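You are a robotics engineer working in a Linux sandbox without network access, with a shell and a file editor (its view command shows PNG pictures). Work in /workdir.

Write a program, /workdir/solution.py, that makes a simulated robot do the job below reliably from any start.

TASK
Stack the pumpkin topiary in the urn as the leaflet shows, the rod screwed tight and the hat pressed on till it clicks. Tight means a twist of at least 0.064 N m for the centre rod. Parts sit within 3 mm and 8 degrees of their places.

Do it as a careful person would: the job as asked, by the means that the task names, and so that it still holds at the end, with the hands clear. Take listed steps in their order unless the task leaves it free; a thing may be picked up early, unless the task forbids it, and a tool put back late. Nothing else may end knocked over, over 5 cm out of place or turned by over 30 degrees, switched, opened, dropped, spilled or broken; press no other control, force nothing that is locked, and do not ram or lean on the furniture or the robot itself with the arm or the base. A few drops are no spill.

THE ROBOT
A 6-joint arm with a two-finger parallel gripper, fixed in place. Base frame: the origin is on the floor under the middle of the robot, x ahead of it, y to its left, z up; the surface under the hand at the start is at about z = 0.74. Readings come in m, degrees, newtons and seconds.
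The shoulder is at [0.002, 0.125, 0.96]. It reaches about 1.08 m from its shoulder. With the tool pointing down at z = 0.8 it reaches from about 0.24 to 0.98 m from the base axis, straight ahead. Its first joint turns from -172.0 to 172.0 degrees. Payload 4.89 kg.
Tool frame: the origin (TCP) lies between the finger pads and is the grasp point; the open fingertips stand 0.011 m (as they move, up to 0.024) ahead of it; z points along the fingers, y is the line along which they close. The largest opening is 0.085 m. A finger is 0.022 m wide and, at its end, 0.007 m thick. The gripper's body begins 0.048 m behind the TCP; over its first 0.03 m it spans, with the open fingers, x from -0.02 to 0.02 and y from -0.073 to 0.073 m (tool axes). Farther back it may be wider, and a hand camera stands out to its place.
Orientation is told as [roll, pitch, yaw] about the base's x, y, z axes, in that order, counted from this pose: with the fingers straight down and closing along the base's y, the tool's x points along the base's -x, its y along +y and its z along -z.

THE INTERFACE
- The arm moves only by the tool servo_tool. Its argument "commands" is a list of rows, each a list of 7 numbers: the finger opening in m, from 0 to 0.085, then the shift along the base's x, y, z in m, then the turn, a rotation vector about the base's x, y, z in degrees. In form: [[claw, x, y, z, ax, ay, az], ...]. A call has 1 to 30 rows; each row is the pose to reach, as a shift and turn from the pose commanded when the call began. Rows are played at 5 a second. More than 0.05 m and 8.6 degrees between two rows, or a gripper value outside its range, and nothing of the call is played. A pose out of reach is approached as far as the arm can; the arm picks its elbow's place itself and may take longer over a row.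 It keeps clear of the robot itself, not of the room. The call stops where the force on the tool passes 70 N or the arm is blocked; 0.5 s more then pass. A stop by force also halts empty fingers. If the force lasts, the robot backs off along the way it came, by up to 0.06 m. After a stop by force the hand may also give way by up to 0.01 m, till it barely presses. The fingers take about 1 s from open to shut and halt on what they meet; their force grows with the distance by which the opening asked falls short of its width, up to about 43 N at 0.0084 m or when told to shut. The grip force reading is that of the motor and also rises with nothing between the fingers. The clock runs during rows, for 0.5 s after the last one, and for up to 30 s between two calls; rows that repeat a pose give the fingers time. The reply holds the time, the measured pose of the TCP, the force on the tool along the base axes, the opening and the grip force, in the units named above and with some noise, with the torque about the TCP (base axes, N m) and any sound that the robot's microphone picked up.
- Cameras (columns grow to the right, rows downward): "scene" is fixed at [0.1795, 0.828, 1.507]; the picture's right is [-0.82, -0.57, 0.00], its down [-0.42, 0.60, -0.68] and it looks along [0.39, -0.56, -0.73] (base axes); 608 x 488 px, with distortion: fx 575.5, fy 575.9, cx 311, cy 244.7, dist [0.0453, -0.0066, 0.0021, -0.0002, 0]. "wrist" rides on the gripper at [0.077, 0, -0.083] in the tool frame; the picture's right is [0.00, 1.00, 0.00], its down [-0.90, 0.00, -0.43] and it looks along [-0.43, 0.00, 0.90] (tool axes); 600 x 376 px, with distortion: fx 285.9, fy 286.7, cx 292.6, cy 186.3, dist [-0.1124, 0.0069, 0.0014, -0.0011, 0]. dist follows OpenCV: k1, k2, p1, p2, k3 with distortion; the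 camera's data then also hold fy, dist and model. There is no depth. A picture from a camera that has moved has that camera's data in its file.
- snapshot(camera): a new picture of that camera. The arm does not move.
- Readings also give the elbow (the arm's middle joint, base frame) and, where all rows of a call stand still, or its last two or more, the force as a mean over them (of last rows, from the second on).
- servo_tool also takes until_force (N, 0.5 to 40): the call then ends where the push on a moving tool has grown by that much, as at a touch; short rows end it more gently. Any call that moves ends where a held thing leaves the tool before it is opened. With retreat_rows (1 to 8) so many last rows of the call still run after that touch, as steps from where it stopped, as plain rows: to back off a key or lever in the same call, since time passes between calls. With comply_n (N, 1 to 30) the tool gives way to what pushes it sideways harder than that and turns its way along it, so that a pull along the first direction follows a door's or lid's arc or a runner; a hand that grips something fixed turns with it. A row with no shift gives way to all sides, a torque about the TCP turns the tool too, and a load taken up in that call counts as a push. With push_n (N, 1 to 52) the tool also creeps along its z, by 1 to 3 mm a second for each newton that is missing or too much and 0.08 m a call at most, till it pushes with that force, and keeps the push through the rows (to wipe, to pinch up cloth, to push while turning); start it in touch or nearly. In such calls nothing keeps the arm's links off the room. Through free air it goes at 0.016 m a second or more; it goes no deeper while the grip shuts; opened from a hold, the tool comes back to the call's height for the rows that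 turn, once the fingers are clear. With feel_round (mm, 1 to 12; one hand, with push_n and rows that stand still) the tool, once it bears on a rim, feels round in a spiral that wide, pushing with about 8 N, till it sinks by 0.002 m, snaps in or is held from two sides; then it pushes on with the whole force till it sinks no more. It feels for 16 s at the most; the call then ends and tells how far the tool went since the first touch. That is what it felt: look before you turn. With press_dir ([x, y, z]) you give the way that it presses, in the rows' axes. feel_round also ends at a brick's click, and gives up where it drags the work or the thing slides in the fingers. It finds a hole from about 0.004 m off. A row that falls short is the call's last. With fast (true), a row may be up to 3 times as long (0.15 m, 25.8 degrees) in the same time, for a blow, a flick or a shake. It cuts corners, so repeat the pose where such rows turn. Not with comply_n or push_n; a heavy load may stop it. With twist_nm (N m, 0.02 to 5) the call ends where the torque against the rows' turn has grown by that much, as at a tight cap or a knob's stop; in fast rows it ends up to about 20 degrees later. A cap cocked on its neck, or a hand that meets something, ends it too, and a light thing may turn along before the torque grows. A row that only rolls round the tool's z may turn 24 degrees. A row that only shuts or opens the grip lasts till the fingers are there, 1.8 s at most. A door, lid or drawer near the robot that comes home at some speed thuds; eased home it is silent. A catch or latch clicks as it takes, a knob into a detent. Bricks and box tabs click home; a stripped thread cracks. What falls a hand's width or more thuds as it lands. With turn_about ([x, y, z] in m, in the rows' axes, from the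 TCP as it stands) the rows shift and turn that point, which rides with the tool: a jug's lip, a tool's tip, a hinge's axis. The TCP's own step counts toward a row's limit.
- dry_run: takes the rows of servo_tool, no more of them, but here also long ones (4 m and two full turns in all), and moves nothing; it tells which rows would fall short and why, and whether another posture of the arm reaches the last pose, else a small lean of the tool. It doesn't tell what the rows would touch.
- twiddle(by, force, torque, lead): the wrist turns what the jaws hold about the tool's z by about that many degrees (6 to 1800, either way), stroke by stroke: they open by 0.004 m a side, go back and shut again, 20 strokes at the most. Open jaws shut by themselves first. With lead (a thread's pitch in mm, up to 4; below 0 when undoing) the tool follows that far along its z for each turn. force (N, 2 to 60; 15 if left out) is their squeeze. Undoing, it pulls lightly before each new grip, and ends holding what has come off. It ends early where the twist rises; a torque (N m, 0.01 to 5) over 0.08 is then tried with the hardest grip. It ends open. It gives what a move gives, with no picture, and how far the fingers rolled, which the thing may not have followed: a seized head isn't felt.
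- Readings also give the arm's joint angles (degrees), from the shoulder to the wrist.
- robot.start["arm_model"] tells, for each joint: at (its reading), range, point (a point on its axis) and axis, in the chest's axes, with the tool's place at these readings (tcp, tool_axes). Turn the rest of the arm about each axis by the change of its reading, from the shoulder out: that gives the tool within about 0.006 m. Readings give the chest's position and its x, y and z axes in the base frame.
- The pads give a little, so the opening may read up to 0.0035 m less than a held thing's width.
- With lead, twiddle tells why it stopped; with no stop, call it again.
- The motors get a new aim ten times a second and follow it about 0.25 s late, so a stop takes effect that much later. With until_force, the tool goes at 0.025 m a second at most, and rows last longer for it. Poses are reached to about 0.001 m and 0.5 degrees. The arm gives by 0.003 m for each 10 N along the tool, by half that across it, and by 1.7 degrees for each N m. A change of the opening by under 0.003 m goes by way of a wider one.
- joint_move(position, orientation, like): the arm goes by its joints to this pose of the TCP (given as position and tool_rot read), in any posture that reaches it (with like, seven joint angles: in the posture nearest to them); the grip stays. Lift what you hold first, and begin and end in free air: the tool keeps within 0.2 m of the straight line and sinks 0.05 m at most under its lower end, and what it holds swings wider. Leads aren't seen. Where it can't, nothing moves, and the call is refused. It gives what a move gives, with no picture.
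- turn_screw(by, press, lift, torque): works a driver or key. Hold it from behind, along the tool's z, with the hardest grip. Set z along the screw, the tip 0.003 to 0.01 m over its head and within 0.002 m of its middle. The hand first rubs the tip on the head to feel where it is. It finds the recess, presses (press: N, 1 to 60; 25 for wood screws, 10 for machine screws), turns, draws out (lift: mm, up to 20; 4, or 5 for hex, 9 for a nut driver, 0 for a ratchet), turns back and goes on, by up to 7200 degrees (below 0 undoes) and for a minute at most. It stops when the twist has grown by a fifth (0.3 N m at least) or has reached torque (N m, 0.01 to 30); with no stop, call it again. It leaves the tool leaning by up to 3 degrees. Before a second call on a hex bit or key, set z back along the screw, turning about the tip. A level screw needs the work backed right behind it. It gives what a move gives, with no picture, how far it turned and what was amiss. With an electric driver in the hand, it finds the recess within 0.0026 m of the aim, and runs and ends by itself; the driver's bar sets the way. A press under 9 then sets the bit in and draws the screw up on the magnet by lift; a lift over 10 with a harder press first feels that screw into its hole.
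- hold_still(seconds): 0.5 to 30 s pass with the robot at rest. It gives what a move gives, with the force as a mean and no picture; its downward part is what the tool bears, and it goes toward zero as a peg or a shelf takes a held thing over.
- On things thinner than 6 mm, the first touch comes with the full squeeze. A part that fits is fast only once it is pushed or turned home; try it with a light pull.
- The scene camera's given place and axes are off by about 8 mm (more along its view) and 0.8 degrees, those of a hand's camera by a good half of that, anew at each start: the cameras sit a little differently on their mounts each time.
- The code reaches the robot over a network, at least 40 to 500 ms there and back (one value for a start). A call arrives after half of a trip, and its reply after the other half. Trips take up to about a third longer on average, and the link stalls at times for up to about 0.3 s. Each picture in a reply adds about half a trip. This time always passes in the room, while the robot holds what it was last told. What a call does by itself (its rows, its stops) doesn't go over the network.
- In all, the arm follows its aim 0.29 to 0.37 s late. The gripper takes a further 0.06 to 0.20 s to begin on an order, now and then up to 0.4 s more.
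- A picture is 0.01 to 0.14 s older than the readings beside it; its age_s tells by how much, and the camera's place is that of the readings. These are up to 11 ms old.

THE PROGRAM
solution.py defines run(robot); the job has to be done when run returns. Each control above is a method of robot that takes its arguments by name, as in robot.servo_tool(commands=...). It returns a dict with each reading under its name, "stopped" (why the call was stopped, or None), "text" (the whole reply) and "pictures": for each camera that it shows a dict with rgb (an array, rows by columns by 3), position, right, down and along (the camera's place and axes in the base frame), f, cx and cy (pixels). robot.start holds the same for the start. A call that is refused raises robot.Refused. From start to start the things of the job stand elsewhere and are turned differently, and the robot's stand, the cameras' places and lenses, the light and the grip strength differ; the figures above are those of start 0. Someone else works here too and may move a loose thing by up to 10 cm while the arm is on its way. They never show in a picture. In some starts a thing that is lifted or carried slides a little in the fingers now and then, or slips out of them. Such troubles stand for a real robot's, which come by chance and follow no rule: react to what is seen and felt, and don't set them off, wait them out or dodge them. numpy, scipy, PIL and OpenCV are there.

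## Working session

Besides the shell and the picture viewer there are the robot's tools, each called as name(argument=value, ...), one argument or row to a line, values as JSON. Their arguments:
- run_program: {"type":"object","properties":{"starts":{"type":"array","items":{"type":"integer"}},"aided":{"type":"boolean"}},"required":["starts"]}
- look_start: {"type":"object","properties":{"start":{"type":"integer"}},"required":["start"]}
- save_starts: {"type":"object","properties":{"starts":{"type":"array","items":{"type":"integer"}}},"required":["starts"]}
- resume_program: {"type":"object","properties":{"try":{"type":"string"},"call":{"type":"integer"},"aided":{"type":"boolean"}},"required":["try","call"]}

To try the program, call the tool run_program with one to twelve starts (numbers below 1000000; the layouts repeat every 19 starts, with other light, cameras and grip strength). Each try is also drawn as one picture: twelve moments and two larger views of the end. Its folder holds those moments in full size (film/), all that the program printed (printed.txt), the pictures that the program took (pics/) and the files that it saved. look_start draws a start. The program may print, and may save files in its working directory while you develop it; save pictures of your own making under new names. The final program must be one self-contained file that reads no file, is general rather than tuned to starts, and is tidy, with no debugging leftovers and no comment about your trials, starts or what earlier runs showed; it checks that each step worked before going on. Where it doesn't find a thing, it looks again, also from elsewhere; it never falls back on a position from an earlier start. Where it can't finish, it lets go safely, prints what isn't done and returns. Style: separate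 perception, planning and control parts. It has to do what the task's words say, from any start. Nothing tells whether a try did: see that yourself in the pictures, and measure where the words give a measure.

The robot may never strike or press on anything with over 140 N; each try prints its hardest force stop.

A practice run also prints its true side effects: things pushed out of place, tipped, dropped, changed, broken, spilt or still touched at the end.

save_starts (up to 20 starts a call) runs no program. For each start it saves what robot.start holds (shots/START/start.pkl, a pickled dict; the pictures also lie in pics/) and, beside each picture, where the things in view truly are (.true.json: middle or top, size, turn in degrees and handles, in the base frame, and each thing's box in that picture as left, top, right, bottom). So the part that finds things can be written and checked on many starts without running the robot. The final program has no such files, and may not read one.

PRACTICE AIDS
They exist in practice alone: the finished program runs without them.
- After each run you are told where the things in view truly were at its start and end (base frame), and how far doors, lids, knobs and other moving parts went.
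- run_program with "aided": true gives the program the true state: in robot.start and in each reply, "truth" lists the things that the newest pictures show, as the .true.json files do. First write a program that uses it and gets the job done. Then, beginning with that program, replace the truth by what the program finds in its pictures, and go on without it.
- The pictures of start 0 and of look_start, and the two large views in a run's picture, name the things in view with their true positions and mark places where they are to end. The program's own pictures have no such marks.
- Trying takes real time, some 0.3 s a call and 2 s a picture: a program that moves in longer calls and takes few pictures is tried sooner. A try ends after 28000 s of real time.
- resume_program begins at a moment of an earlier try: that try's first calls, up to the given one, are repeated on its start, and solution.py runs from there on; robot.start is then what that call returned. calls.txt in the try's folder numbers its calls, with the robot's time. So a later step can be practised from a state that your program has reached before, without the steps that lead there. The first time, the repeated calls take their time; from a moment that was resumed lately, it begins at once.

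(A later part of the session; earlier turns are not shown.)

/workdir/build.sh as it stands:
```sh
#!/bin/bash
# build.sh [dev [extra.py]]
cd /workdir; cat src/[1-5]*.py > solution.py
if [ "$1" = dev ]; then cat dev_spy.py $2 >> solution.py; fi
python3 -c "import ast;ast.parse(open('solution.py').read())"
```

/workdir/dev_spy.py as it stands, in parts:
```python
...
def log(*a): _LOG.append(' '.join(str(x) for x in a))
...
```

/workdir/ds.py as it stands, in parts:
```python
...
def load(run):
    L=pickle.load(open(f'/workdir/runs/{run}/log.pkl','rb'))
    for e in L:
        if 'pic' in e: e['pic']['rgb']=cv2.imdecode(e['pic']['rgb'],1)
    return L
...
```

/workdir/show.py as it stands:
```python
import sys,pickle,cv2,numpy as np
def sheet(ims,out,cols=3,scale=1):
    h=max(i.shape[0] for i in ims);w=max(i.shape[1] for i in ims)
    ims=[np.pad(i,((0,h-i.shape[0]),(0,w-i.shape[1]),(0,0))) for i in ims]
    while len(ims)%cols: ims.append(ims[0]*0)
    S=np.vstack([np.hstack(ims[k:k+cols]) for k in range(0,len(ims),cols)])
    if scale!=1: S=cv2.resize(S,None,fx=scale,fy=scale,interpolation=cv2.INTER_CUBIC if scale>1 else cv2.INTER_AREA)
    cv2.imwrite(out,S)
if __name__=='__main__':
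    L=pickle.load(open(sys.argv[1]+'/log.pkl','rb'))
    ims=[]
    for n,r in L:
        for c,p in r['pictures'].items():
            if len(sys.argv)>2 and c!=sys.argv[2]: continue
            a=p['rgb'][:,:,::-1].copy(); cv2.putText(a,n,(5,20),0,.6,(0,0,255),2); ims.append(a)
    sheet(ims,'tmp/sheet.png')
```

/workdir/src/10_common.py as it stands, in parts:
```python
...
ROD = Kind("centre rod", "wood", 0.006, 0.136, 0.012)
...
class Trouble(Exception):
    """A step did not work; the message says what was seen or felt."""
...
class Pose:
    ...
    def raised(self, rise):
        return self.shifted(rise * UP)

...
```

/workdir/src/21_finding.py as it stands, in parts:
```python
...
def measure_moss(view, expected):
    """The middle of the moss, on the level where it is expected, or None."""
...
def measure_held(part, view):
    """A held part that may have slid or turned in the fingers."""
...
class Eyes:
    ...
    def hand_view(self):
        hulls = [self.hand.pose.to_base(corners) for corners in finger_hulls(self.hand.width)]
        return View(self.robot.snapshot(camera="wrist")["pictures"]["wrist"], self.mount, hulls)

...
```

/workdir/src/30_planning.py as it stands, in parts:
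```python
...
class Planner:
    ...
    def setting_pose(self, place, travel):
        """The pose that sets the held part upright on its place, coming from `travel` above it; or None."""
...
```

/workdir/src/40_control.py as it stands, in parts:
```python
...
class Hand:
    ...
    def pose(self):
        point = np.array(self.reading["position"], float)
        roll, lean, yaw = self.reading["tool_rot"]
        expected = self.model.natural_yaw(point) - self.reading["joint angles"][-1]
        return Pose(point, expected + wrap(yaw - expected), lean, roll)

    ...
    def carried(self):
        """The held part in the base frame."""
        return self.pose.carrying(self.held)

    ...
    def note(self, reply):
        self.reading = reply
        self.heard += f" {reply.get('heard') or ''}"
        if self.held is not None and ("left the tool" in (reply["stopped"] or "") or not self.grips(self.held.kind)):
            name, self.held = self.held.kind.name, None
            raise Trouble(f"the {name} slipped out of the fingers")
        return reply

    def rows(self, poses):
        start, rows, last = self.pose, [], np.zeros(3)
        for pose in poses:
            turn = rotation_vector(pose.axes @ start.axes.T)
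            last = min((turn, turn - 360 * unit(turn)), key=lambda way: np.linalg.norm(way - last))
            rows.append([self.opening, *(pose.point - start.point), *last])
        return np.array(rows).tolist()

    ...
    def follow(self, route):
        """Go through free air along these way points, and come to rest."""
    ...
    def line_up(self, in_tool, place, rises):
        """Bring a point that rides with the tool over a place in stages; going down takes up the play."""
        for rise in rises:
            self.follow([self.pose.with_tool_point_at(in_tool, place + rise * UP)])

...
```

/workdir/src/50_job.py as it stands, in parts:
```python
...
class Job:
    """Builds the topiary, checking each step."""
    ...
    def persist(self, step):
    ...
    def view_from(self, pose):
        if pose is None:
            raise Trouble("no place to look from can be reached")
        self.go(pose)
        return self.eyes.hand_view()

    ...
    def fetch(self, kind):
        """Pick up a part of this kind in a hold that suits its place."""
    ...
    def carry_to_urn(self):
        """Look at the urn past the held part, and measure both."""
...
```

```bash
cd /workdir && cat src/40_control.py src/50_job.py
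```

```text
# =============================================================================
# 4. Control
# =============================================================================


class Hand:
    """Moves the tool, and keeps the newest readings and what the fingers hold."""

    ROW_SHIFT, ROW_TURN, ROWS_PER_CALL = 0.035, 7.0, 30

    def __init__(self, robot, model):
        self.robot, self.model = robot, model
        self.reading = robot.start
        self.opening = FULL_OPEN      # what the fingers are told
        self.held = None              # the part between them, in the tool's frame
        self.heard = ""

    @property
    def pose(self):
        point = np.array(self.reading["position"], float)
        roll, lean, yaw = self.reading["tool_rot"]
        expected = self.model.natural_yaw(point) - self.reading["joint angles"][-1]
        return Pose(point, expected + wrap(yaw - expected), lean, roll)

    @property
    def width(self):
        return float(self.reading["grip_width"])

    @property
    def gap(self):
        """The width between the fingers during the next move."""
        return self.opening if self.held is None else self.held.kind.grip

    @property
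    def carried(self):
        """The held part in the base frame."""
        return self.pose.carrying(self.held)

    def grips(self, kind):
        return -0.007 < self.width - kind.grip < 0.005 and self.width > 0.006

    def note(self, reply):
        self.reading = reply
        self.heard += f" {reply.get('heard') or ''}"
        if self.held is not None and ("left the tool" in (reply["stopped"] or "") or not self.grips(self.held.kind)):
            name, self.held = self.held.kind.name, None
            raise Trouble(f"the {name} slipped out of the fingers")
        return reply

    def rows(self, poses):
        start, rows, last = self.pose, [], np.zeros(3)
        for pose in poses:
            turn = rotation_vector(pose.axes @ start.axes.T)
            last = min((turn, turn - 360 * unit(turn)), key=lambda way: np.linalg.norm(way - last))
            rows.append([self.opening, *(pose.point - start.point), *last])
        return np.array(rows).tolist()

    def play(self, poses, **options):
        """Go through these poses, a row for each; returns why that stopped early, or None."""
        for chunk in np.array_split(np.arange(len(poses)), -(-len(poses) // self.ROWS_PER_CALL)):
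            stopped = self.note(self.robot.servo_tool(commands=self.rows([poses[k] for k in chunk]), **options))["stopped"]
            if stopped:
                return stopped
        return None

    def rehearse(self, route):
        """For each leg of a route: whether the robot would get through it."""
        for stretch in (1, 1.5, 2, 3, 5, 9):
            legs = [a.steps_to(b, 0.04 * stretch, 12.0 * stretch) for a, b in zip([self.pose] + route, route)]
            if sum(map(len, legs)) <= self.ROWS_PER_CALL:
                break
        leg_of_row = [k for k, leg in enumerate(legs) for _ in leg]
        reached = np.ones(len(route), bool)
        try:
            text = self.robot.dry_run(commands=self.rows(sum(legs, [])))["text"]
        except self.robot.Refused:
            return ~reached
        short = re.search(r"would fall short: rows? ([\d, ]+)", text)
        if short:
            reached[[leg_of_row[int(row) - 1] for row in re.findall(r"\d+", short.group(1))]] = False
        return reached

    def follow(self, route):
        """Go through free air along these way points, and come to rest."""
        poses = [pose for a, b in zip([self.pose] + route, route)
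                 for pose in a.steps_to(b, self.ROW_SHIFT, self.ROW_TURN)]
        stopped = self.play(poses + poses[-1:])
        if stopped:
            raise Trouble(f"a move was stopped: {stopped}")
        if np.linalg.norm(self.pose.point - route[-1].point) > 0.008:
            raise Trouble("the arm did not get to where it was sent")

    def line_up(self, in_tool, place, rises):
        """Bring a point that rides with the tool over a place in stages; going down takes up the play."""
        for rise in rises:
            self.follow([self.pose.with_tool_point_at(in_tool, place + rise * UP)])

    def feel_along(self, shift, force, row):
        """Go straight by this shift, `row` at a time; True if something was touched on the way."""
        return self.play(self.pose.steps_to(self.pose.shifted(shift), row, 3.0), until_force=force) is not None

    def load(self):
        """Force and torque on the tool, at rest."""
        reply = self.note(self.robot.hold_still(seconds=0.5))
        return np.array(reply.get("mean force", reply["force"]), float), np.array(reply["wrist_torque"], float)

    def give_way(self, pivot, may_turn):
        """Yield a little to a push from the side, and to a twist about `pivot`."""
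        force, torque = self.load()
        push, twist = at_height(force, 0.0), at_height(torque - np.cross(pivot - self.pose.point, force), 0.0)
        pose = self.pose
        if may_turn and np.linalg.norm(twist) > 0.05:
            pose = pose.turned(rotation(1.2 * unit(twist)), pivot)
        if np.linalg.norm(push) > 0.7:
            pose = pose.shifted(0.0004 * unit(push) + 0.00015 * push)
        self.play([pose] * 2)

    def set_opening(self, opening):
        self.held, self.opening = None, float(np.clip(opening, 0.0, FULL_OPEN))
        self.play([self.pose] * 3)

    def take(self, part):
        """Shut the fingers on a part; the pads bring it to their middle."""
        self.set_opening(0.0)
        if not self.grips(part.kind):
            raise Trouble(f"the fingers shut to {1000 * self.width:.0f} mm, which does not suit the {part.kind.name}")
        held = self.pose.holding(part)
        self.held = held.moved(np.array([0.0, -held.centre[1], 0.0]))

    def twiddle(self, by, torque):
        """Turn what is between the fingers; returns whether the twist rose to `torque`."""
        self.held = None
        reply = self.note(self.robot.twiddle(by=by, force=15, torque=torque, lead=np.sign(by) * THREAD_PITCH_MM))
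        self.opening = min(FULL_OPEN, self.width)
        return "rose to the torque" in (reply["stopped"] or "")


# =============================================================================
# 5. The job
# =============================================================================

TIGHT_TORQUE = 0.10          # N m asked of the wrist; the job needs 0.064
TOUCH_FORCE = 4.0
SEAT_TOLERANCE = 0.004       # a part that is stopped this near to its seat is on it
ATTEMPTS = 5
# Views of the moss that settle the hand camera's mount: (yaw, lean, place in the picture).
CALIBRATION_VIEWS = ((0, 27, (0.0, 0.0)), (90, 0, (0.4, -0.1)), (140, 35, (-0.4, -0.2)),
                     (-70, 0, (-0.4, -0.1)), (-140, 35, (0.4, -0.2)))
# Places to look down on, as (beyond, to the left of) the urn; the first three show the usual work place.
SEARCH_PLACES = ((-0.03, -0.2), (-0.03, 0.0), (-0.03, 0.2), (-0.1, 0.42), (-0.25, 0.2), (-0.25, -0.2), (-0.1, -0.42))
# Where to try next when a part lands on the end of the rod or stud instead of going over it.
PECKS = [np.zeros(3)] + [radius * heading(angle) for radius in (0.0018, 0.0034) for angle in range(0, 360, 60)]


class Job:
    """Builds the topiary, checking each step."""

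    def __init__(self, robot):
        self.model = ArmModel(robot.start)
        self.hand = Hand(robot, self.model)
        self.eyes = Eyes(robot, self.hand)
        self.scene = Scene()
        self.planner = Planner(self.model, self.scene, self.hand)
        self.taken_from = None        # the held part as it stood before it was picked up
        self.rod_is_tight = False

    def build(self):
        self.persist(self.survey)
        while self.scene.wanted:
            self.persist(self.add_next_part)
            if not self.rod_is_tight:
                self.persist(self.tighten_rod)
        self.stand_back()

    def persist(self, step):
        for _ in range(ATTEMPTS):
            try:
                return step()
            except Trouble as trouble:
                print(f"Trying again: {trouble}.")
                self.free_the_hand()
        raise Trouble(f"no success in {ATTEMPTS} attempts")

    # ---- Moving and looking ----

    def go(self, goal):
        self.hand.follow(self.planner.path(goal))

    def view_from(self, pose):
        if pose is None:
            raise Trouble("no place to look from can be reached")
        self.go(pose)
        return self.eyes.hand_view()

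    def views_from(self, poses):
        """A view from each of the poses that can be reached."""
        return [self.view_from(pose) for pose in poses if pose is not None]

    def search_pose(self, beyond, left):
        bearing = azimuth(self.scene.moss)
        place = self.scene.moss + beyond * heading(bearing) + left * heading(bearing + 90)
        return self.planner.high_view(place, -25 * np.sign(left))

    def find_urn(self):
        """The moss in the urn, roughly; looks with the hand camera if the scene camera does not show it."""
        level = self.scene.table + MOSS_HEIGHT
        view = self.eyes.overview()
        for bearing in (0, 40, 80, -40, -80, None):
            moss = find_moss([view], view.aim(level))
            if moss is not None:
                return moss.centre
            if bearing is not None:
                view = self.view_from(self.planner.high_view(0.6 * heading(bearing)))
        raise Trouble("the urn is not to be seen")

    def survey(self):
        """Find all things from high up, then calibrate the hand camera on the moss and measure them."""
        scene, eyes = self.scene, self.eyes
        scene.moss = self.find_urn()
        views = self.views_from(self.search_pose(*place) for place in SEARCH_PLACES[:3])
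        overview = eyes.overview()
        moss = find_moss(views, scene.moss, 0.15)
        if moss is None:
            raise Trouble("the hand camera does not show the urn")
        scene.moss = calibrate(views, moss.centre, 0.001).thing.centre
        eyes.mount = views[0].mount
        update_furnishings(scene, views, overview)
        update_parts(scene, views, scene.moss, 0.45)

        middle = self.model.natural_yaw(scene.moss)
        close = self.views_from(self.planner.close_view(scene.moss, 0.21, middle + turn, lean, aside)
                                for turn, lean, aside in CALIBRATION_VIEWS)
        moss = calibrate(views + close, scene.moss, 0.003)
        if len(close) < 3 or moss.support < 0.8:
            raise Trouble("the views of the urn do not agree")
        eyes.mount = views[0].mount
        scene.moss = moss.thing.centre
        scene.table = scene.moss[2] - MOSS_HEIGHT
        scene.urn_yaw = measure_urn_yaw(scene, close)
        update_furnishings(scene, views + close, overview)
        update_parts(scene, views + close, scene.moss, 0.45)

    # ---- Fetching a part ----

    def locate(self, kind):
        """A loose part of this kind, measured from close by; looks from elsewhere till one is found."""
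        scene, places = self.scene, list(SEARCH_PLACES)
        for _ in range(20):
            known = [part for part in scene.loose if part.kind is kind]
            if known:
                expected = min(known, key=lambda part: apart(part.centre, scene.moss))
                for part in update_parts(scene, self.close_views(expected), expected.centre, 0.15):
                    if part.kind is kind and apart(part.centre, expected.centre) < 0.02:
                        return part
                self.forget(expected)
                if not any(part.kind is kind for part in scene.loose):
                    self.look_over(self.planner.high_view(expected.centre))
            elif places:
                self.look_over(self.search_pose(*places.pop(0)))
        raise Trouble(f"the {kind.name} is not to be seen")

    def look_over(self, pose):
        for view in self.views_from([pose]):
            update_parts(self.scene, [view], view.aim(self.scene.table), 0.4)

    def close_views(self, part):
        grasp = self.planner.grasp(part, self.rod_above())
        yaw = self.hand.pose.yaw if grasp is None else grasp.yaw
        if part.kind is ROD:
            across = yaw - 90 * np.sign(yaw - self.model.natural_yaw(part.centre) + 1e-6)
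            return [self.view_from(self.planner.close_view(part.centre, 0.22, each, 0.0)) for each in (across, yaw)]
        return [self.view_from(self.planner.close_view(part.centre, 0.2, yaw))]

    def forget(self, part):
        self.scene.loose = [other for other in self.scene.loose if apart(other.centre, part.centre) > 0.02]

    def rod_above(self):
        """How far the rod will stand out of the next part."""
        return self.scene.place(0).top[2] - self.scene.place(self.scene.mounted).top[2] - 1e-6

    def fetch(self, kind):
        """Pick up a part of this kind in a hold that suits its place."""
        self.hand.opening = FULL_OPEN
        part = self.locate(kind)
        grasp = self.planner.grasp(part, self.rod_above())
        if grasp is None:
            self.pick(part, self.planner.grasp(part, -1.0))
            self.put_down(self.planner.free_place(kind))
            raise Trouble(f"the {kind.name} had to be moved to get the right hold on it")
        self.pick(part, grasp)

    def pick(self, part, grasp):
        hand, kind = self.hand, part.kind
        if grasp is None:
            raise Trouble(f"the fingers cannot get at the {kind.name}")
        hand.opening = approach_opening(kind)
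        check = confirm(part, [self.view_from(grasp.raised(HOVER))], 0.003)
        if check.support < 0.45 or apart(check.thing.centre, part.centre) > 0.004:
            raise Trouble(f"the {kind.name} is no longer where it was")
        if kind is not ROD:
            part, grasp = check.thing, grasp.shifted(check.thing.centre - part.centre)
        hand.feel_along(grasp.raised(0.01).point - hand.pose.point, 2 * TOUCH_FORCE, 0.005)
        if hand.pose.point[2] < grasp.point[2] + 0.013:
            hand.feel_along(grasp.point - hand.pose.point, TOUCH_FORCE, 0.003)
        if hand.pose.point[2] > grasp.point[2] + 0.003:
            raise Trouble(f"the fingers met something on their way down to the {kind.name}")
        hand.take(part)
        self.taken_from = part
        self.forget(part)
        if kind is ROD:
            self.scene.peg = part.foot
        hand.follow([hand.pose.raised(HOVER + 0.01)])

    def check_hold(self, view):
        """Measure the held part anew; returns whether it sits in the fingers as was thought."""
        hand, before = self.hand, self.hand.held
        found = measure_held(hand.carried, view)
        if found.support < 0.35:
            raise Trouble(f"the {before.kind.name} does not sit in the fingers as it should")
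        held = hand.pose.holding(found.thing)
        righting = turn_between(held.axis, before.axis)
        tipped = np.linalg.norm(rotation_vector(righting)) > 2.2
        hand.held = held if tipped or held.kind is ROD else replace(held, frame=righting @ held.frame)
        turned = held.kind in STACK and abs(wrap(found.thing.yaw - hand.pose.carrying(before).yaw, LOBE)) > 3
        return not tipped and not turned

    # ---- Setting it on its place ----

    def add_next_part(self):
        scene, hand = self.scene, self.hand
        kind = scene.wanted[0]
        self.fetch(kind)
        self.carry_to_urn()
        self.line_up_over_urn()
        if kind is ROD:
            self.slide_on(scene.moss[2] + STUD_HEIGHT - THREAD_LENGTH, 0.002)
        else:
            self.slide_on(scene.place(scene.mounted).foot[2], SEAT_TOLERANCE)
            if kind is HAT:
                self.press_hat_home()
            self.let_go_and_rise()
            self.verify_mounted()
        scene.mounted += 1

    def mouth(self):
        """The end of the stud or of the rod, which the next part goes over."""
        return self.scene.place(0).top if self.scene.mounted else self.scene.moss + STUD_HEIGHT * UP

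    def setting_pose(self):
        """The pose that holds the part upright with its foot at the mouth."""
        place = self.scene.place(self.scene.mounted)
        travel = self.mouth()[2] - place.foot[2]
        pose = self.planner.setting_pose(place, travel + 0.03)
        if pose is None:
            raise Trouble(f"there is no room to set the {place.kind.name} on its place")
        return pose.raised(travel)

    def carry_to_urn(self):
        """Look at the urn past the held part, and measure both."""
        scene, pose = self.scene, self.setting_pose()
        for distance, turn in ((0.3, 0), (0.38, 45), (0.38, -45)):
            view = self.view_from(self.planner.close_view(scene.moss, distance, pose.yaw + turn, pose.lean, (0.0, -0.3)))
            moss = measure_moss(view, scene.moss)
            if moss is not None:
                moved = apart(moss, scene.moss)
                scene.moss = moss if moved > 0.002 else (moss + scene.moss) / 2
                if moved > 0.01:
                    scene.urn_yaw = measure_urn_yaw(scene, [view])
                self.check_hold(view)
                return
        raise Trouble("the urn is not to be seen where it was")

    def line_up_over_urn(self):
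        for _ in range(3):
            if self.check_hold(self.view_from(self.setting_pose().raised(0.02))):
                return

    def slide_on(self, seat, tolerance):
        """Lower the held part over the mouth until its foot bears on something at the height `seat`."""
        hand, mouth = self.hand, self.mouth()
        kind, hand.heard = hand.held.kind, ""
        hand.line_up(hand.held.foot, mouth, (0.012, 0.007))
        for peck in PECKS:
            hand.line_up(hand.held.foot, mouth + peck, (0.003,))
            for _ in range(2):
                if not hand.feel_along((mouth[2] - 0.005 - hand.carried.foot[2]) * UP, TOUCH_FORCE, 0.0015):
                    break
                hand.give_way(hand.carried.foot, may_turn=False)
            if hand.carried.foot[2] < mouth[2] - 0.0035:
                break
            hand.follow([hand.pose.raised(0.006)])
        else:
            raise Trouble(f"the {kind.name} does not go over the end of the {'stud' if kind is ROD else 'rod'}")
        for _ in range(12):
            left = hand.carried.foot[2] - seat
            touched = (left > 0.012 and hand.feel_along((0.008 - left) * UP, TOUCH_FORCE, 0.005)
                       or hand.feel_along((seat - 0.005 - hand.carried.foot[2]) * UP, TOUCH_FORCE, 0.0015))
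            if hand.carried.foot[2] < seat + tolerance:
                if touched:
                    return
                raise Trouble(f"the {kind.name} found nothing to sit on")
            hand.give_way(hand.carried.centre if kind in STACK else hand.carried.foot, may_turn=kind is not ROD)
        raise Trouble(f"the {kind.name} sticks before it is on its place")

    def press_hat_home(self):
        hand = self.hand
        for force in (8, 14, 22, 32):
            if re.search("snap|click", hand.heard):
                return
            hand.feel_along(-(0.004 + 0.0003 * force) * UP, force, 0.001)
        if not re.search("snap|click", hand.heard):
            raise Trouble("the hat does not click")

    def let_go_and_rise(self):
        hand = self.hand
        hand.set_opening(approach_opening(hand.held.kind))
        hand.follow([replace(hand.pose, point=at_height(hand.pose.point, self.scene.place(0).top[2] + 0.075))])

    def verify_mounted(self):
        place = self.scene.place(self.scene.mounted)
        if measure_mounted(place, self.eyes.hand_view()).support < 0.35:
            print(f"The {place.kind.name} is not to be seen on its place.")

    def tighten_rod(self):
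        """Screw the rod down till the twist rises, and see that it has then sunk to the moss."""
        scene, hand = self.scene, self.hand
        rod = scene.place(0)
        grasp = replace(hand.pose, point=rod.top - 0.022 * UP, lean=0.0, roll=0.0)
        hand.set_opening(ROD.grip + 0.008)
        for turns in range(12):
            hand.follow([grasp.raised(max(THREAD_LENGTH - turns * THREAD_PITCH_MM / 1000, 0.0))])
            if hand.twiddle(360, TIGHT_TORQUE):
                break
        else:
            raise Trouble("the rod turns on without getting tight")
        hand.set_opening(approach_opening(ROD))
        seen = measure_mounted(rod, self.eyes.hand_view())
        if seen.support < 0.4 or seen.thing.centre[2] > rod.centre[2] + 0.0025:
            raise Trouble("the rod is not down on the moss")
        self.rod_is_tight = True
        hand.follow([hand.pose.raised(0.06)])

    # ---- Letting go ----

    def put_down(self, place):
        """Set the held part down at a place, by touch."""
        hand = self.hand
        pose = self.planner.supposing(peg=None).setting_pose(place, HOVER)
        if pose is None:
            raise Trouble(f"there is no room to put the {place.kind.name} down")
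        self.go(pose.raised(HOVER))
        hand.line_up(hand.held.foot, place.foot, (0.025,))
        if not hand.feel_along(-0.032 * UP, TOUCH_FORCE, 0.003):
            raise Trouble(f"nothing was felt under the {place.kind.name}")
        hand.set_opening(approach_opening(place.kind))
        self.scene.loose.append(place)
        hand.follow([hand.pose.raised(HOVER)])

    def free_the_hand(self):
        """After trouble: get clear of the work, and put back what the fingers hold."""
        hand = self.hand
        try:
            if hand.held is None:
                hand.set_opening(max(hand.width, hand.opening) + 0.012)
            if self.scene.moss is not None and apart(hand.pose.point, self.scene.moss) < 0.04:
                lowest = hand.pose.point[2] - 0.03 if hand.held is None else hand.carried.foot[2]
                hand.follow([hand.pose.raised(max(self.mouth()[2] + 0.025 - lowest, 0.0))])
            elif hand.pose.point[2] < self.scene.table + 0.06:
                hand.follow([hand.pose.raised(HOVER)])
            if hand.held is not None:
                self.put_down(self.taken_from)
        except Trouble as trouble:
            print(f"While freeing the hand: {trouble}.")

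    def stand_back(self):
        self.hand.opening = FULL_OPEN
        self.go(replace(self.hand.pose, point=self.planner.hub + 0.04 * UP))

    def not_done(self):
        steps = [f"the {kind.name} is not on its place" for kind in self.scene.wanted]
        return steps + ["the rod is not screwed tight"] * (not self.rod_is_tight)


def run(robot):
    job = Job(robot)
    try:
        job.build()
        print("Done: the rod is tight, all parts are stacked on it, and the hat has clicked.")
    except (Trouble, robot.Refused) as trouble:
        job.free_the_hand()
        print(f"Stopped: {trouble}. Not done: {'; '.join(job.not_done()) or 'standing back'}.")
```

```bash
cd /workdir && cat dev_spy.py lab.py lg.sh tmp/st.py; ./build.sh; ls runs
```

```text
import pickle,builtins,traceback,inspect,time as _time
_LOG=[]
def log(*a): _LOG.append(' '.join(str(x) for x in a))
def print(*a): builtins.print(*a); log('PRINT',*a)
KINDS={'large':LARGE,'medium':MEDIUM,'small':SMALL,'leaf ':COLLAR,'centre':ROD,'witch':HAT}
SKIP=('time_s','position','tool_rot','force','wrist_torque','grip_width','finger_force','joint angles','elbow','chest position','chest axes',"joints allow a turn about the tool's z of",'mean force','text','stopped','truth','pictures')
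_SKIPF=('f','where','note','play','follow','go','view_from','views_from','<listcomp>','<genexpr>','hand_view','overview','persist','build','run','_run','wrapped','add_next_part','keep')
def where():
    fr=inspect.currentframe(); out=[]
    while fr is not None and fr.f_code.co_name!='build':
        if fr.f_code.co_name not in _SKIPF: out.append(fr.f_code.co_name)
        fr=fr.f_back
    return '.'.join(out[::-1][-2:]) if fr is not None else 'end'
class Spy:
    def __init__(s,robot): s.r=robot; s.start=robot.start; s.Refused=robot.Refused; s.log=[]; s.last=robot.start; s.truth=robot.start.get('truth') or []; s.n=0; s.dry=0; s.job=None; s.keep(robot.start)
    def keep(s,r):
        for c,p in r.get('pictures',{}).items():
            p=dict(p); p['rgb']=cv2.imencode('.png',p['rgb'])[1]; j=s.job
            s.log.append(dict(tag=where(),cam=c,pic=p,truth=r.get('truth'),reading={k:v for k,v in s.last.items() if k not in('pictures','truth','text')},
              mount=None if j is None else j.eyes.mount.copy(),moss=None if j is None else j.scene.moss,mounted=0 if j is None else j.scene.mounted,
              held=None if j is None or j.hand.held is None else (j.hand.held.kind.name,j.hand.held.centre,j.hand.held.frame)))
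    def __getattr__(s,n):
        def f(**kw):
            r=getattr(s.r,n)(**kw); s.n+=1
            if n=='snapshot': s.keep(r); s.truth=r.get('truth') or []; log('  #',s.n,'PIC',len(s.log)-1,kw['camera'],where())
            elif n!='dry_run':
                s.last=r; h=s.job.hand.held
                foot='' if h is None else 'foot %.4f'%Pose(np.array(r['position']),*r['tool_rot'][::-1]).to_base(h.foot)[2]
                log('  .',s.n,where(),r['time_s'],r['position'],r['tool_rot'],'F',r.get('mean force',r['force']),'T',r['wrist_torque'],'g',r['grip_width'],r['finger_force'],foot,'dry%d'%s.dry if s.dry else '',(r['stopped'] or '').replace('the force on the tool changed by as much as was asked','TOUCH')[:90].split(';')[0],{k:v for k,v in r.items() if k not in SKIP and not k.startswith('stopped')} or ''); s.dry=0
            else: s.dry+=1
            return r
        return f
    def save(s): pickle.dump(s.log,open('log.pkl','wb')); open('log.txt','w').write('\n'.join(_LOG)+'\n')
def _err(thing):
    T=[t for t in SPY.truth if (thing.kind is MOSS and 'urn' in t['name']) or any(t['name'].startswith(k) and v is thing.kind for k,v in KINDS.items())]
    if not T: return ''
    t=min(T,key=lambda t:np.linalg.norm(t['centre']-thing.centre)); d=(thing.centre-t['centre'])*1e3
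    return 'err %s truetilt %s yawerr %.1f'%(d.round(1),t['tilt'],wrap(thing.yaw-t['yaw'],45))
def _watch(name):
    fn=globals()[name]
    def wrapped(*a,**k):
        r=fn(*a,**k)
        if name=='confirm' and inspect.currentframe().f_back.f_code.co_name!='pick': return r
        if isinstance(r,Measurement): log('M',name,r.thing.kind.name,r.thing.centre.round(4),'tilt %.1f sup %.2f vis %.2f'%(r.thing.tilt,r.support,r.visible),'moved',((r.thing.centre-getattr(a[0],'centre',r.thing.centre))*1e3).round(1),_err(r.thing))
        elif name=='update_parts': log('M',name,[(p.kind.name[:6],p.centre[:2].round(3).tolist()) for p in r],'known',len(a[0].loose))
        elif name=='measure_moss': log('M moss',r,'' if r is None else ((r-a[1])*1e3).round(1),'' if r is None else _err(Thing(MOSS,r)))
        elif name=='update_furnishings': s=a[0]; log('M furn',None if s.leaflet is None else (s.leaflet.centre.round(3),round(s.leaflet.yaw)),[(t.centre[:2].round(3),round(t.yaw)) for t in s.trays],len(s.heaps))
        else: log('M',name,r)
        return r
    globals()[name]=wrapped
for _n in ('confirm','measure_held','measure_mounted','measure_moss','update_parts','calibrate','update_furnishings','measure_urn_yaw'): _watch(_n)
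_run=run; _init=Job.__init__
def _init2(self,robot): _init(self,robot); robot.job=self
Job.__init__=_init2
def run(robot):
    global SPY
    SPY=Spy(robot); t0=_time.process_time()
    try: _run(SPY)
    except Exception: log(traceback.format_exc()); raise
    finally: log('CPU',_time.process_time()-t0); SPY.save()
exec(open('/workdir/src/10_common.py').read())
exec(open('/workdir/src/20_perception.py').read())
import os,sys,time
if os.path.exists('/workdir/src/21_finding.py'): exec(open('/workdir/src/21_finding.py').read())
from ds import *
RUNS=['008_start0']+[f'009_start{k}' for k in range(1,7)]+[f'012_start{k}' for k in (7,8,9,10,20,21)]
KINDS={'large':LARGE,'medium':MEDIUM,'small':SMALL,'leaf ':COLLAR,'centre':ROD,'witch':HAT}
def kind_of(t): return next((v for k,v in KINDS.items() if t['name'].startswith(k)),None)
def truth_part(t):
    c=np.array(t['centre'],float); k=kind_of(t)
    if not t['tilt']: c[2]=(np.mean(t['foot_top_z']) if t['foot_top_z'][0]>.75 else t['foot_top_z'][0]+k.height/2)
    return Thing(k,c,rotation(UP*t['yaw']))
def shot(k):
    s=pickle.load(open(f'/workdir/shots/{k}/start.pkl','rb'))
    import json
    T=json.load(open(glob.glob(f'/workdir/shots/{k}/**/*scene*.true.json',recursive=True)[0]))
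    return s,(T if isinstance(T,list) else T['things'])
MOUNTS=pickle.load(open('/workdir/tmp/mounts.pkl','rb'))
def pose_of(e):
    r=e['reading']; return Pose(np.array(r['position']),r['tool_rot'][2],r['tool_rot'][1],r['tool_rot'][0])
def view_of(e,mount=np.zeros(6)):
    if e['cam']!='wrist': return View(e['pic'])
    return View(e['pic'],mount,[pose_of(e).to_base(h) for h in finger_hulls(e['reading']['grip_width'])])
def tile(v,thing,size=260,zoom=.72):
    own,_=lines_of(thing,v); px=v.project(thing.to_base(own)); c=(px.max(0)+px.min(0))/2; sc=size/2/(np.ptp(px,axis=0).max()*zoom)
    a=v.rgb[...,::-1].copy(); a[...,2]+=50*(1-v.clear)
    im=cv2.warpAffine(a.clip(0,255).astype(np.uint8),np.array([[sc,0,size/2-sc*c[0]],[0,sc,size/2-sc*c[1]]]),(size,size),flags=cv2.INTER_CUBIC)
    for q in (px-c)*sc+size/2: cv2.circle(im,tuple(q.round().astype(int).tolist()),1,(255,255,0),-1)
    return im
def put(im,s,y=14): cv2.putText(im,s,(3,y),0,.45,(0,255,255),1); return im
np.set_printoptions(precision=4,suppress=True,linewidth=170)
#!/bin/bash
# lg.sh run pattern before after
grep -m${5:-1} -B$3 -A$4 -- "$2" runs/$1/log.txt | sed 's/  */ /g; s/, /,/g; s/stopped in row/row/' | cut -c1-${W:-190}
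import re,glob,sys,numpy as np
np.set_printoptions(precision=1,suppress=True,linewidth=170)
D={}
def vec(s): return np.array([float(x) for x in s.split()])
for f in sorted(sum([glob.glob(f'runs/{p}*/log.txt') for p in sys.argv[1:]],[])):
    last=''
    for l in open(f):
        if 'PIC' in l: last=l.split()[-1].split('.')[-1]
        m=re.match(r'M measure_held (\w+).*tilt ([\d.]+) sup.*moved \[(.*?)\] err \[(.*?)\] truetilt (\d+)',l)
        if m:
            mv,er=vec(m[3]),vec(m[4]); D.setdefault((m[1],last[:5]),[]).append([np.hypot(*er[:2]),er[2],np.hypot(*(er-mv)[:2]),(er-mv)[2],np.linalg.norm(mv),float(m[2])-int(m[5])])
            if np.linalg.norm(mv)>2.5 or float(m[2])>2.5: print(f[5:-8],last,re.sub(r'\s+',' ',l[15:])[:170])
        m=re.match(r'M moss \[.*?\] \[(.*?)\] err \[(.*?)\]',l)
        if m: mv,er=vec(m[1]),vec(m[2]); D.setdefault(('moss',''),[]).append([np.hypot(*er[:2]),0,np.hypot(*(er-mv)[:2]),0,np.linalg.norm(mv),0])
print('cols: pic xy, pic z, prior xy, prior z, moved, tilt-true')
for k in sorted(D): a=np.array(D[k]); print(k,len(a),'med',np.median(a,0),'max',np.abs(a).max(0))
002_start0
003_start0
004_start0
005_start0
006_start0
007_start0
008_start0
009_start1
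009_start2
009_start3
009_start4
009_start5
009_start6
010_start1
011_start1
012_start10
012_start20
012_start21
012_start7
012_start8
012_start9
013_start0
014_start1
014_start10
014_start11
014_start12
014_start13
014_start14
014_start2
014_start20
014_start4
014_start5
014_start7
014_start9
015_start20
```

run_program(
  starts=[15,16],
)

```text
start 15: the program ran to its end; ended at 487 s after 284 calls; force stops 0; side effects: none; picture: runs/016_start15/film.png
truly, at the start (base frame, m): granite urn middle [0.582, 0.342, 0.781], turned -169.0 degrees; large bored pumpkin middle [0.463, 0.281, 0.76], turned -68.0 degrees; leaf collar middle [0.46, 0.705, 0.744], turned 28.0 degrees; medium bored pumpkin middle [0.643, 0.143, 0.761], turned 76.0 degrees; leaf collar middle [0.461, 0.383, 0.744], turned -115.0 degrees; small bored pumpkin middle [0.692, 0.394, 0.755], turned 101.0 degrees; centre rod middle [0.637, 0.51, 0.814], turned -86.0 degrees; witch hat middle [0.517, 0.577, 0.772], turned -119.0 degrees; pumpkin tray middle [0.577, 0.141, 0.746], turned -93.0 degrees; trimming tray middle [0.58, 0.541, 0.752], turned -86.0 degrees
truly, at the end (base frame, m): granite urn middle [0.582, 0.342, 0.781], turned -169.0 degrees; large bored pumpkin middle [0.582, 0.343, 0.83], turned -81.0 degrees; leaf collar middle [0.583, 0.342, 0.898], turned 10.0 degrees; medium bored pumpkin middle [0.582, 0.342, 0.876], turned 99.0 degrees; leaf collar middle [0.582, 0.343, 0.854], turned -125.0 degrees; small bored pumpkin middle [0.582, 0.343, 0.918], turned 100.0 degrees; witch hat middle [0.582, 0.342, 0.962], turned -119.0 degrees; pumpkin tray middle [0.577, 0.141, 0.746], turned -93.0 degrees
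Done: the rod is tight, all parts are stacked on it, and the hat has clicked.

start 16: the program ran to its end; ended at 607 s after 297 calls; force stops 0; side effects: none; picture: runs/016_start16/film.png
truly, at the start (base frame, m): granite urn middle [0.315, -0.605, 0.781], turned 101.0 degrees; large bored pumpkin middle [0.352, -0.766, 0.76], turned -117.0 degrees; leaf collar middle [0.489, -0.831, 0.744], turned -54.0 degrees; medium bored pumpkin middle [0.058, -0.516, 0.757], turned -179.0 degrees; leaf collar middle [0.504, -0.549, 0.744], turned -39.0 degrees; small bored pumpkin middle [0.251, -0.789, 0.755], turned -103.0 degrees; centre rod middle [0.465, -0.735, 0.814], turned -180.0 degrees; witch hat middle [0.629, -0.67, 0.768], turned -86.0 degrees; pumpkin tray middle [0.114, -0.69, 0.746], turned 175.0 degrees
truly, at the end (base frame, m): granite urn middle [0.315, -0.605, 0.781], turned 101.0 degrees; large bored pumpkin middle [0.316, -0.605, 0.83], turned -126.0 degrees; leaf collar middle [0.315, -0.606, 0.898], turned -36.0 degrees; medium bored pumpkin middle [0.315, -0.606, 0.876], turned 135.0 degrees; leaf collar middle [0.315, -0.606, 0.854], turned -81.0 degrees; small bored pumpkin middle [0.315, -0.605, 0.918], turned -126.0 degrees; witch hat middle [0.315, -0.605, 0.962], turned -86.0 degrees
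Trying again: the leaf collar is no longer where it was.
Done: the rod is tight, all parts are stacked on it, and the hat has clicked.
```

```bash
cd /workdir && mkdir -p tmp/src_v1 && cp src/*.py tmp/src_v1/ && ls runs/016_start16 && cat runs/016_start16/printed.txt
```

```text
calls.txt
film
film.png
pics
printed.txt
solution.py
Trying again: the leaf collar is no longer where it was.
Done: the rod is tight, all parts are stacked on it, and the hat has clicked.
```

View /workdir/runs/016_start16/film.png

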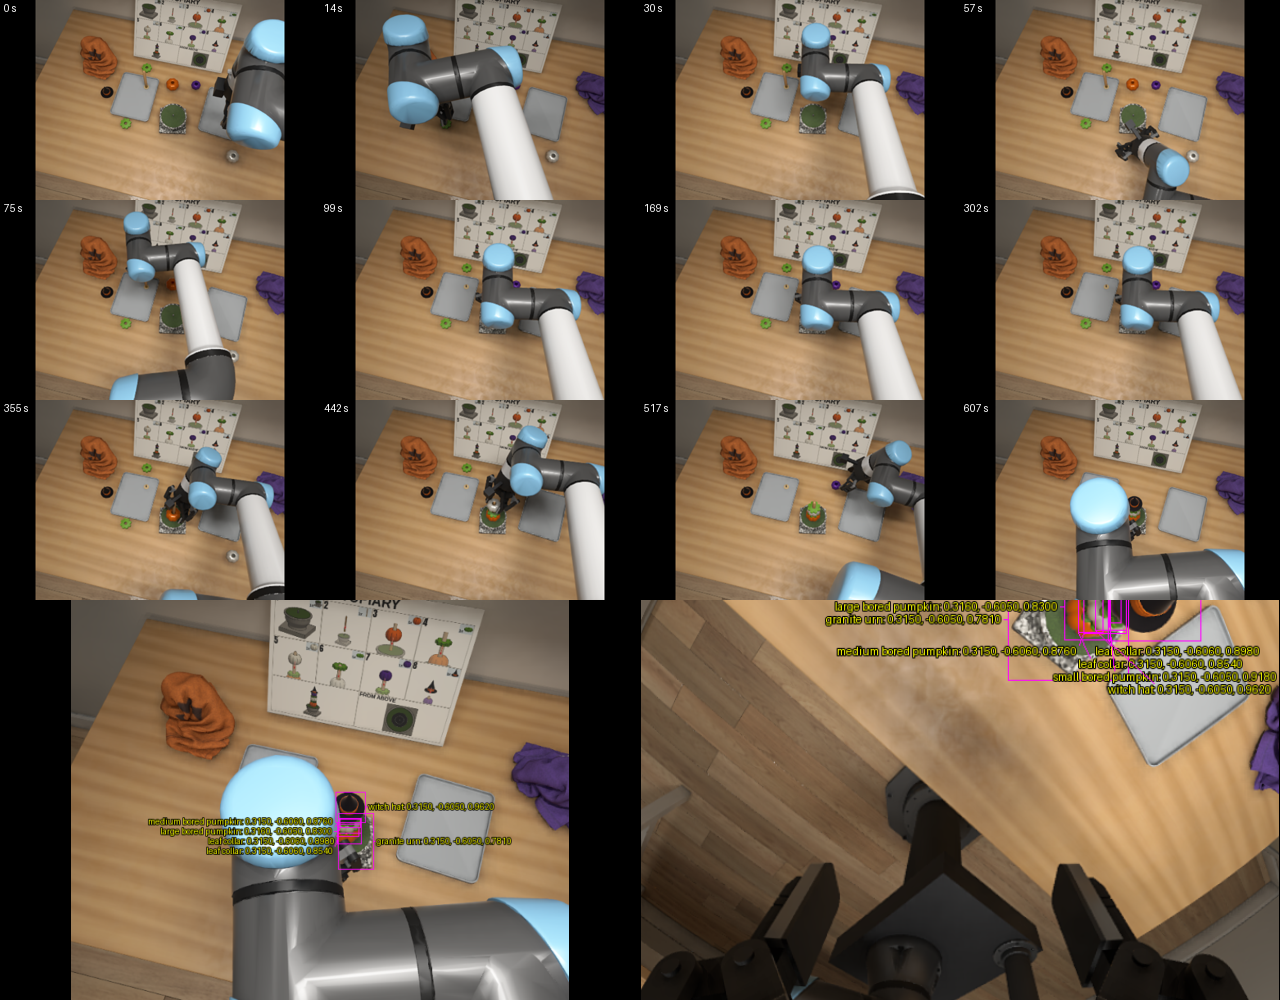

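```bash
cd /workdir && cat > exp7.py <<'EOF'


def _exp(self):
    hand, scene = self.hand, self.scene
    self.persist(self.survey)
    self.fetch(ROD)
    geo = hand.held
    self.carry_to_urn()
    hand.held = geo
    self.view_from(self.setting_pose().raised(0.02))
    mouth = self.mouth()
    for off in [(0,0),(2,0),(0,2),(-2,0),(0,-2),(2.5,2.5),(-3,2),(0,0)]:
        aim = mouth + np.array([*off, 0]) / 1000
        hand.line_up(hand.held.foot, aim, (0.012, 0.006, 0.003))
        log('OFF', off, 'foot-mouth', ((hand.carried.foot - mouth) * 1e3).round(1))
        r = hand.note(hand.robot.servo_tool(commands=hand.rows([hand.pose] * 3), push_n=8, feel_round=4, press_dir=[0, 0, -1]))
        log('TEXT', r['text'][:700].replace('\n', ' | '))
        log('AFTER foot-mouth', ((hand.carried.foot - mouth) * 1e3).round(1))
        hand.load()
        hand.follow([hand.pose.raised(0.03)])
        v = self.eyes.hand_view(); measure_held(hand.carried, v); measure_moss(v, scene.moss)
    raise Trouble('end of experiment')
Job.build = _exp
Job.free_the_hand = lambda self: None
EOF
./build.sh dev exp7.py; sed -n 1,40p ds.py; cat tmp/st.py >/dev/null; python3 tmp/st.py 014
```

```text
import pickle,cv2,numpy as np,glob
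from show import sheet
def load(run):
    L=pickle.load(open(f'/workdir/runs/{run}/log.pkl','rb'))
    for e in L:
        if 'pic' in e: e['pic']['rgb']=cv2.imdecode(e['pic']['rgb'],1)
    return L
def bgr(e,label=True):
    a=e['pic']['rgb'][:,:,::-1].copy()
    if label: cv2.putText(a,e['tag'],(5,20),0,.6,(0,0,255),2)
    return a
014_start10 line_up_over_urn leaf collar [0.5598 0.2717 0.9707] tilt 3.5 sup 0.89 vis 0.91 moved [-0.4 -0.4 -0.4] err [-0.2 0.7 -2.3] truetilt 3 yawerr -0.3 
014_start11 carry_to_urn leaf collar [ 0.1863 -0.7628 0.9589] tilt 0.5 sup 0.93 vis 0.90 moved [-0.4 0.4 -2.6] err [-0.7 0.2 -1.1] truetilt 0 yawerr -0.1 
014_start11 carry_to_urn leaf collar [ 0.1892 -0.7621 0.9594] tilt 2.1 sup 0.94 vis 0.90 moved [ 1.4 1.6 -3. ] err [ 0.2 -0.1 -1.6] truetilt 2 yawerr -0.3 
014_start20 line_up_over_urn leaf collar [ 0.2484 -0.5512 0.971 ] tilt 2.6 sup 0.89 vis 0.98 moved [-0.5 -0.2 -0.5] err [-0.6 -0.2 -1. ] truetilt 2 yawerr 0.0 
014_start4 carry_to_urn centre rod [0.8394 0.1154 0.9757] tilt 1.0 sup 0.91 vis 0.69 moved [ 2.5 0.4 -1.6] err [ 2.4 0.4 -1.3] truetilt 0 yawerr -0.3 
014_start9 carry_to_urn leaf collar [ 0.465 -0.6587 0.9586] tilt 2.5 sup 0.84 vis 0.99 moved [-0.2 -0.6 -2.8] err [ 0. -0.7 -3.4] truetilt 0 yawerr 0.3 
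cols: pic xy, pic z, prior xy, prior z, moved, tilt-true
('centre', 'carry') 12 med [ 0.8 -0.4  0.5 -0.3  0.9  0.5] max [2.4 1.3 0.9 0.9 3.  1. ]
('centre', 'line_') 12 med [ 0.7  0.2  0.5 -0.5  0.8  0.3] max [2.7 2.4 2.4 2.  2.2 0.9]
('leaf', 'carry') 22 med [ 0.5 -1.5  0.4 -0.2  1.6  0.5] max [1.3 3.4 2.1 1.5 3.7 2.5]
('leaf', 'line_') 25 med [ 0.6 -1.8  0.5 -1.6  0.7  0.6] max [1.2 2.9 2.1 3.3 2.4 1.7]
('moss', '') 77 med [0.6 0.  0.6 0.  0.3 0. ] max [1.5 0.  1.3 0.  0.8 0. ]
('orange', 'carry') 11 med [ 0.4  0.1  0.4 -0.1  0.7  0.7] max [1.  1.3 1.1 0.9 1.3 1.3]
('orange', 'line_') 12 med [ 0.7 -0.6  0.5 -0.1  1.   0.4] max [1.3 1.7 1.1 1.9 1.6 0.9]
('purple', 'carry') 11 med [ 0.7 -1.5  0.6 -0.3  1.5  0.6] max [1.4 2.1 1.3 1.5 2.2 1.5]
('purple', 'line_') 11 med [ 0.4 -1.6  0.6 -1.4  0.5  0.5] max [1.5 2.7 1.6 2.7 1.9 1.4]
('white', 'carry') 11 med [ 0.4 -0.9  0.8 -0.3  0.8  0.9] max [0.9 1.5 1.3 1.  1.4 2.2]
('white', 'line_') 11 med [ 0.6 -0.2  0.4 -0.4  0.6  0.6] max [1.1 1.2 1.2 1.9 1.2 1. ]
('witch', 'carry') 10 med [ 0.9 -1.1  0.6 -0.2  1.1  0.8] max [1.7 2.3 1.6 0.8 1.7 1.4]
('witch', 'line_') 11 med [ 0.5 -1.3  0.5 -1.4  0.5  0.8] max [1.2 1.9 1.3 2.  0.7 2.2]
```

run_program(
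  starts=[20],
  aided=true,
)

```text
start 20: the program ran to its end; ended at 239 s after 117 calls; force stops 0; side effects: tp rod is still touched; picture: runs/017_start20/film.png
truly, at the start (base frame, m): granite urn middle [0.249, -0.553, 0.781], turned -60.0 degrees; large bored pumpkin middle [0.122, -0.604, 0.764], turned -82.0 degrees; leaf collar middle [0.315, -0.724, 0.744], turned 64.0 degrees; medium bored pumpkin middle [-0.076, -0.597, 0.757], turned -6.0 degrees; leaf collar middle [0.434, -0.661, 0.748], turned 47.0 degrees; small bored pumpkin middle [0.132, -0.722, 0.759], turned 113.0 degrees; centre rod middle [0.415, -0.735, 0.814], turned -180.0 degrees; witch hat middle [0.222, -0.786, 0.768], turned -56.0 degrees
truly, at the end (base frame, m): granite urn middle [0.249, -0.554, 0.781], turned -59.0 degrees; large bored pumpkin middle [0.122, -0.604, 0.764], turned -82.0 degrees; leaf collar middle [0.315, -0.724, 0.744], turned 64.0 degrees; medium bored pumpkin middle [-0.076, -0.597, 0.757], turned -6.0 degrees; leaf collar middle [0.434, -0.661, 0.748], turned 47.0 degrees; small bored pumpkin middle [0.132, -0.722, 0.759], turned 113.0 degrees; centre rod middle [0.25, -0.552, 0.917], turned -45.0 degrees; witch hat middle [0.222, -0.786, 0.768], turned -56.0 degrees; pumpkin tray middle [0.07, -0.68, 0.746], turned -180.0 degrees; trimming tray middle [0.45, -0.68, 0.752], turned -180.0 degrees; topiary leaflet middle [0.217, -0.951, 0.873], turned -178.0 degrees
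Stopped: end of experiment. Not done: the centre rod is not on its place; the orange pumpkin is not on its place; the leaf collar is not on its place; the white pumpkin is not on its place; the leaf collar is not on its place; the purple pumpkin is not on its place; the witch hat is not on its place; the rod is not screwed tight.
```

```bash
cd /workdir && grep -E "^OFF|^AFTER|^M measure_held|^M moss|_exp .*foot|load" runs/017_start20/log.txt | sed 's/  */ /g; s/, /,/g' | cut -c1-330 | tail -62; grep -m2 TEXT runs/017_start20/log.txt
```

```text
M moss [ 0.2484686 -0.55311407 0.80980631] [-0.4 -0.4 0. ] err [-0.5 -0.1 28.8] truetilt 0 yawerr 15.0
M measure_held centre rod [ 0.2489 -0.5845 0.9778] tilt 0.8 sup 0.97 vis 0.66 moved [-0.4 -0.5 -0.2] err [-0.1 -0.5 -0.2] truetilt 1 yawerr -0.2
OFF (0,0) foot-mouth [-0.3 -0.2 3. ]
AFTER foot-mouth [ 0.2 -0.5 -6.6]
M measure_held centre rod [ 0.2462 -0.5517 0.91 ] tilt 0.3 sup 0.89 vis 0.67 moved [-0.2 -0.1 -0.4] err [0.2 0.3 0. ] truetilt 0 yawerr -0.9
M moss [ 0.24627533 -0.55137285 0.80980631] [-2.4 1.6 0. ] err [-0.7 0.6 28.8] truetilt 0 yawerr 15.0
OFF (2,0) foot-mouth [ 2.2 -0.3 3.7]
AFTER foot-mouth [-2.2 0.8 -7.2]
M measure_held centre rod [ 0.2462 -0.5524 0.9137] tilt 0.2 sup 0.95 vis 0.68 moved [-0.2 0.2 1.3] err [ 0.2 -0.4 -0.3] truetilt 0 yawerr -0.9
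M moss [ 0.24613847 -0.55257622 0.80980631] [-2.5 0.3 0. ] err [ 0.1 0.4 28.8] truetilt 0 yawerr 15.0
OFF (0,2) foot-mouth [-0.3 2.3 3.4]
AFTER foot-mouth [-1.6 -0.8 -9.1]
M measure_held centre rod [ 0.2466 -0.5547 0.9126] tilt 0.8 sup 0.92 vis 0.67 moved [-0.4 0.5 2.1] err [-0.4 0.3 -0.4] truetilt 1 yawerr 0.2
M moss [ 0.24824291 -0.55427704 0.80980631] [-0.4 -1.4 0. ] err [ 0.2 0.7 28.8] truetilt 0 yawerr 15.0
OFF (-2,0) foot-mouth [-1.6 0.5 3.4]
AFTER foot-mouth [-2.3 -0.8 -5.1]
M measure_held centre rod [ 0.2444 -0.5513 0.912 ] tilt 1.7 sup 0.89 vis 0.68 moved [-0.1 1. 0.3] err [ 0.4 0.7 -5. ] truetilt 1 yawerr 0.1
M moss [ 0.24828954 -0.55421419 0.80980631] [-0.4 -1.3 0. ] err [ 0.3 0.8 28.8] truetilt 0 yawerr 15.0
OFF (0,-2) foot-mouth [ 0.9 -1.2 2.9]
AFTER foot-mouth [ 0.2 -3.1 -12. ]
M measure_held centre rod [ 0.2477 -0.5534 0.9101] tilt 1.8 sup 0.91 vis 0.69 moved [-0.1 0.5 0.6] err [-0.3 0.6 -5.9] truetilt 0 yawerr 0.2
M moss [ 0.24768467 -0.55286255 0.80980631] [-1. 0.1 0. ] err [-0.3 0.1 28.8] truetilt 0 yawerr 15.0
OFF (2.5,2.5) foot-mouth [3.5 2.7 3.5]
AFTER foot-mouth [ 3.1 1.6 -8.3]
M measure_held centre rod [ 0.2525 -0.5504 0.9095] tilt 2.3 sup 0.92 vis 0.67 moved [-0.2 0.5 1.1] err [-0.5 -0.4 -7.5] truetilt 0 yawerr -0.7
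M moss [ 0.24767024 -0.55311259 0.80980631] [-1. -0.2 0. ] err [-0.3 -0.1 28.8] truetilt 0 yawerr 15.0
OFF (-3,2) foot-mouth [-3.1 1.8 2.5]
AFTER foot-mouth [ 0.2 -2.7 -15.3]
M measure_held centre rod [ 0.2486 -0.5542 0.9057] tilt 2.3 sup 0.84 vis 0.65 moved [-0.3 0.4 1.7] err [-0.4 -0.2 -8.3] truetilt 0 yawerr -0.7
M moss [ 0.24841335 -0.55382305 0.80980631] [-0.2 -0.9 0. ] err [-0.6 0.2 28.8] truetilt 0 yawerr 14.0
OFF (0,0) foot-mouth [ 0.9 -0.2 2.2]
AFTER foot-mouth [ 0.7 -0.8 -11.5]
M measure_held centre rod [ 0.2499 -0.5523 0.9079] tilt 2.6 sup 0.92 vis 0.66 moved [-0.4 0.3 2.3] err [-0.1 -0.3 -9.1] truetilt 0 yawerr 0.3
M moss [ 0.24845817 -0.55377923 0.80980631] [-0.2 -0.9 0. ] err [-0.5 0.2 28.8] truetilt 0 yawerr 14.0
TEXT time_s: 92.2 | position: [0.2481, -0.553, 0.9284] | tool_rot: [0.4, -0.5, -89.9] | force: [6.3, -1.2, 8.9] | mean force: [1.33, -0.15, 7.52] | wrist_torque: [0.04, -0.03, 0.02] | grip_width: 0.0122 | finger_force: 25.0 | joint angles: [-84.6, 17.3, 0.0, 102.7, 120.6, 89.6, 5.3] | elbow: [0.0792, -0.1255, 1.3677] | joints allow a turn about the tool's z of: [170.0, -180.0] | the tool went since the first touch: [-0.0001, 0.0004, -0.0007] | chest position: [0.0, -0.0001, 0.96] | chest axes: [[1.0, 0.0, -0.0001], [0.0, 1.0, -0.0001], [0.0001, 0.0001, 1.0]]
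TEXT time_s: 108.4 | position: [0.2463, -0.5519, 0.9278] | tool_rot: [0.1, -0.4, -90.0] | force: [0.1, 0.5, -0.5] | mean force: [0.18, 0.36, 7.08] | wrist_torque: [-0.09, 0.06, -0.01] | grip_width: 0.0122 | finger_force: 24.7 | joint angles: [-84.7, 17.3, 0.0, 102.9, 120.5, 89.9, 5.3] | elbow: [0.0796, -0.126, 1.3656] | joints allow a turn about the tool's z of: [170.0, -180.0] | the tool went since the first touch: [-0.004, 0.0016, -0.0067] | chest position: [-0.0001, -0.0002, 0.96] | chest axes: [[1.0, 0.0, 0.0], [0.0, 1.0, 0.0], [0.0, 0.0, 1.0]] | stopped in row 3: it sank and bears again, or is held from two sides; the commanded pose is now the measured one
```

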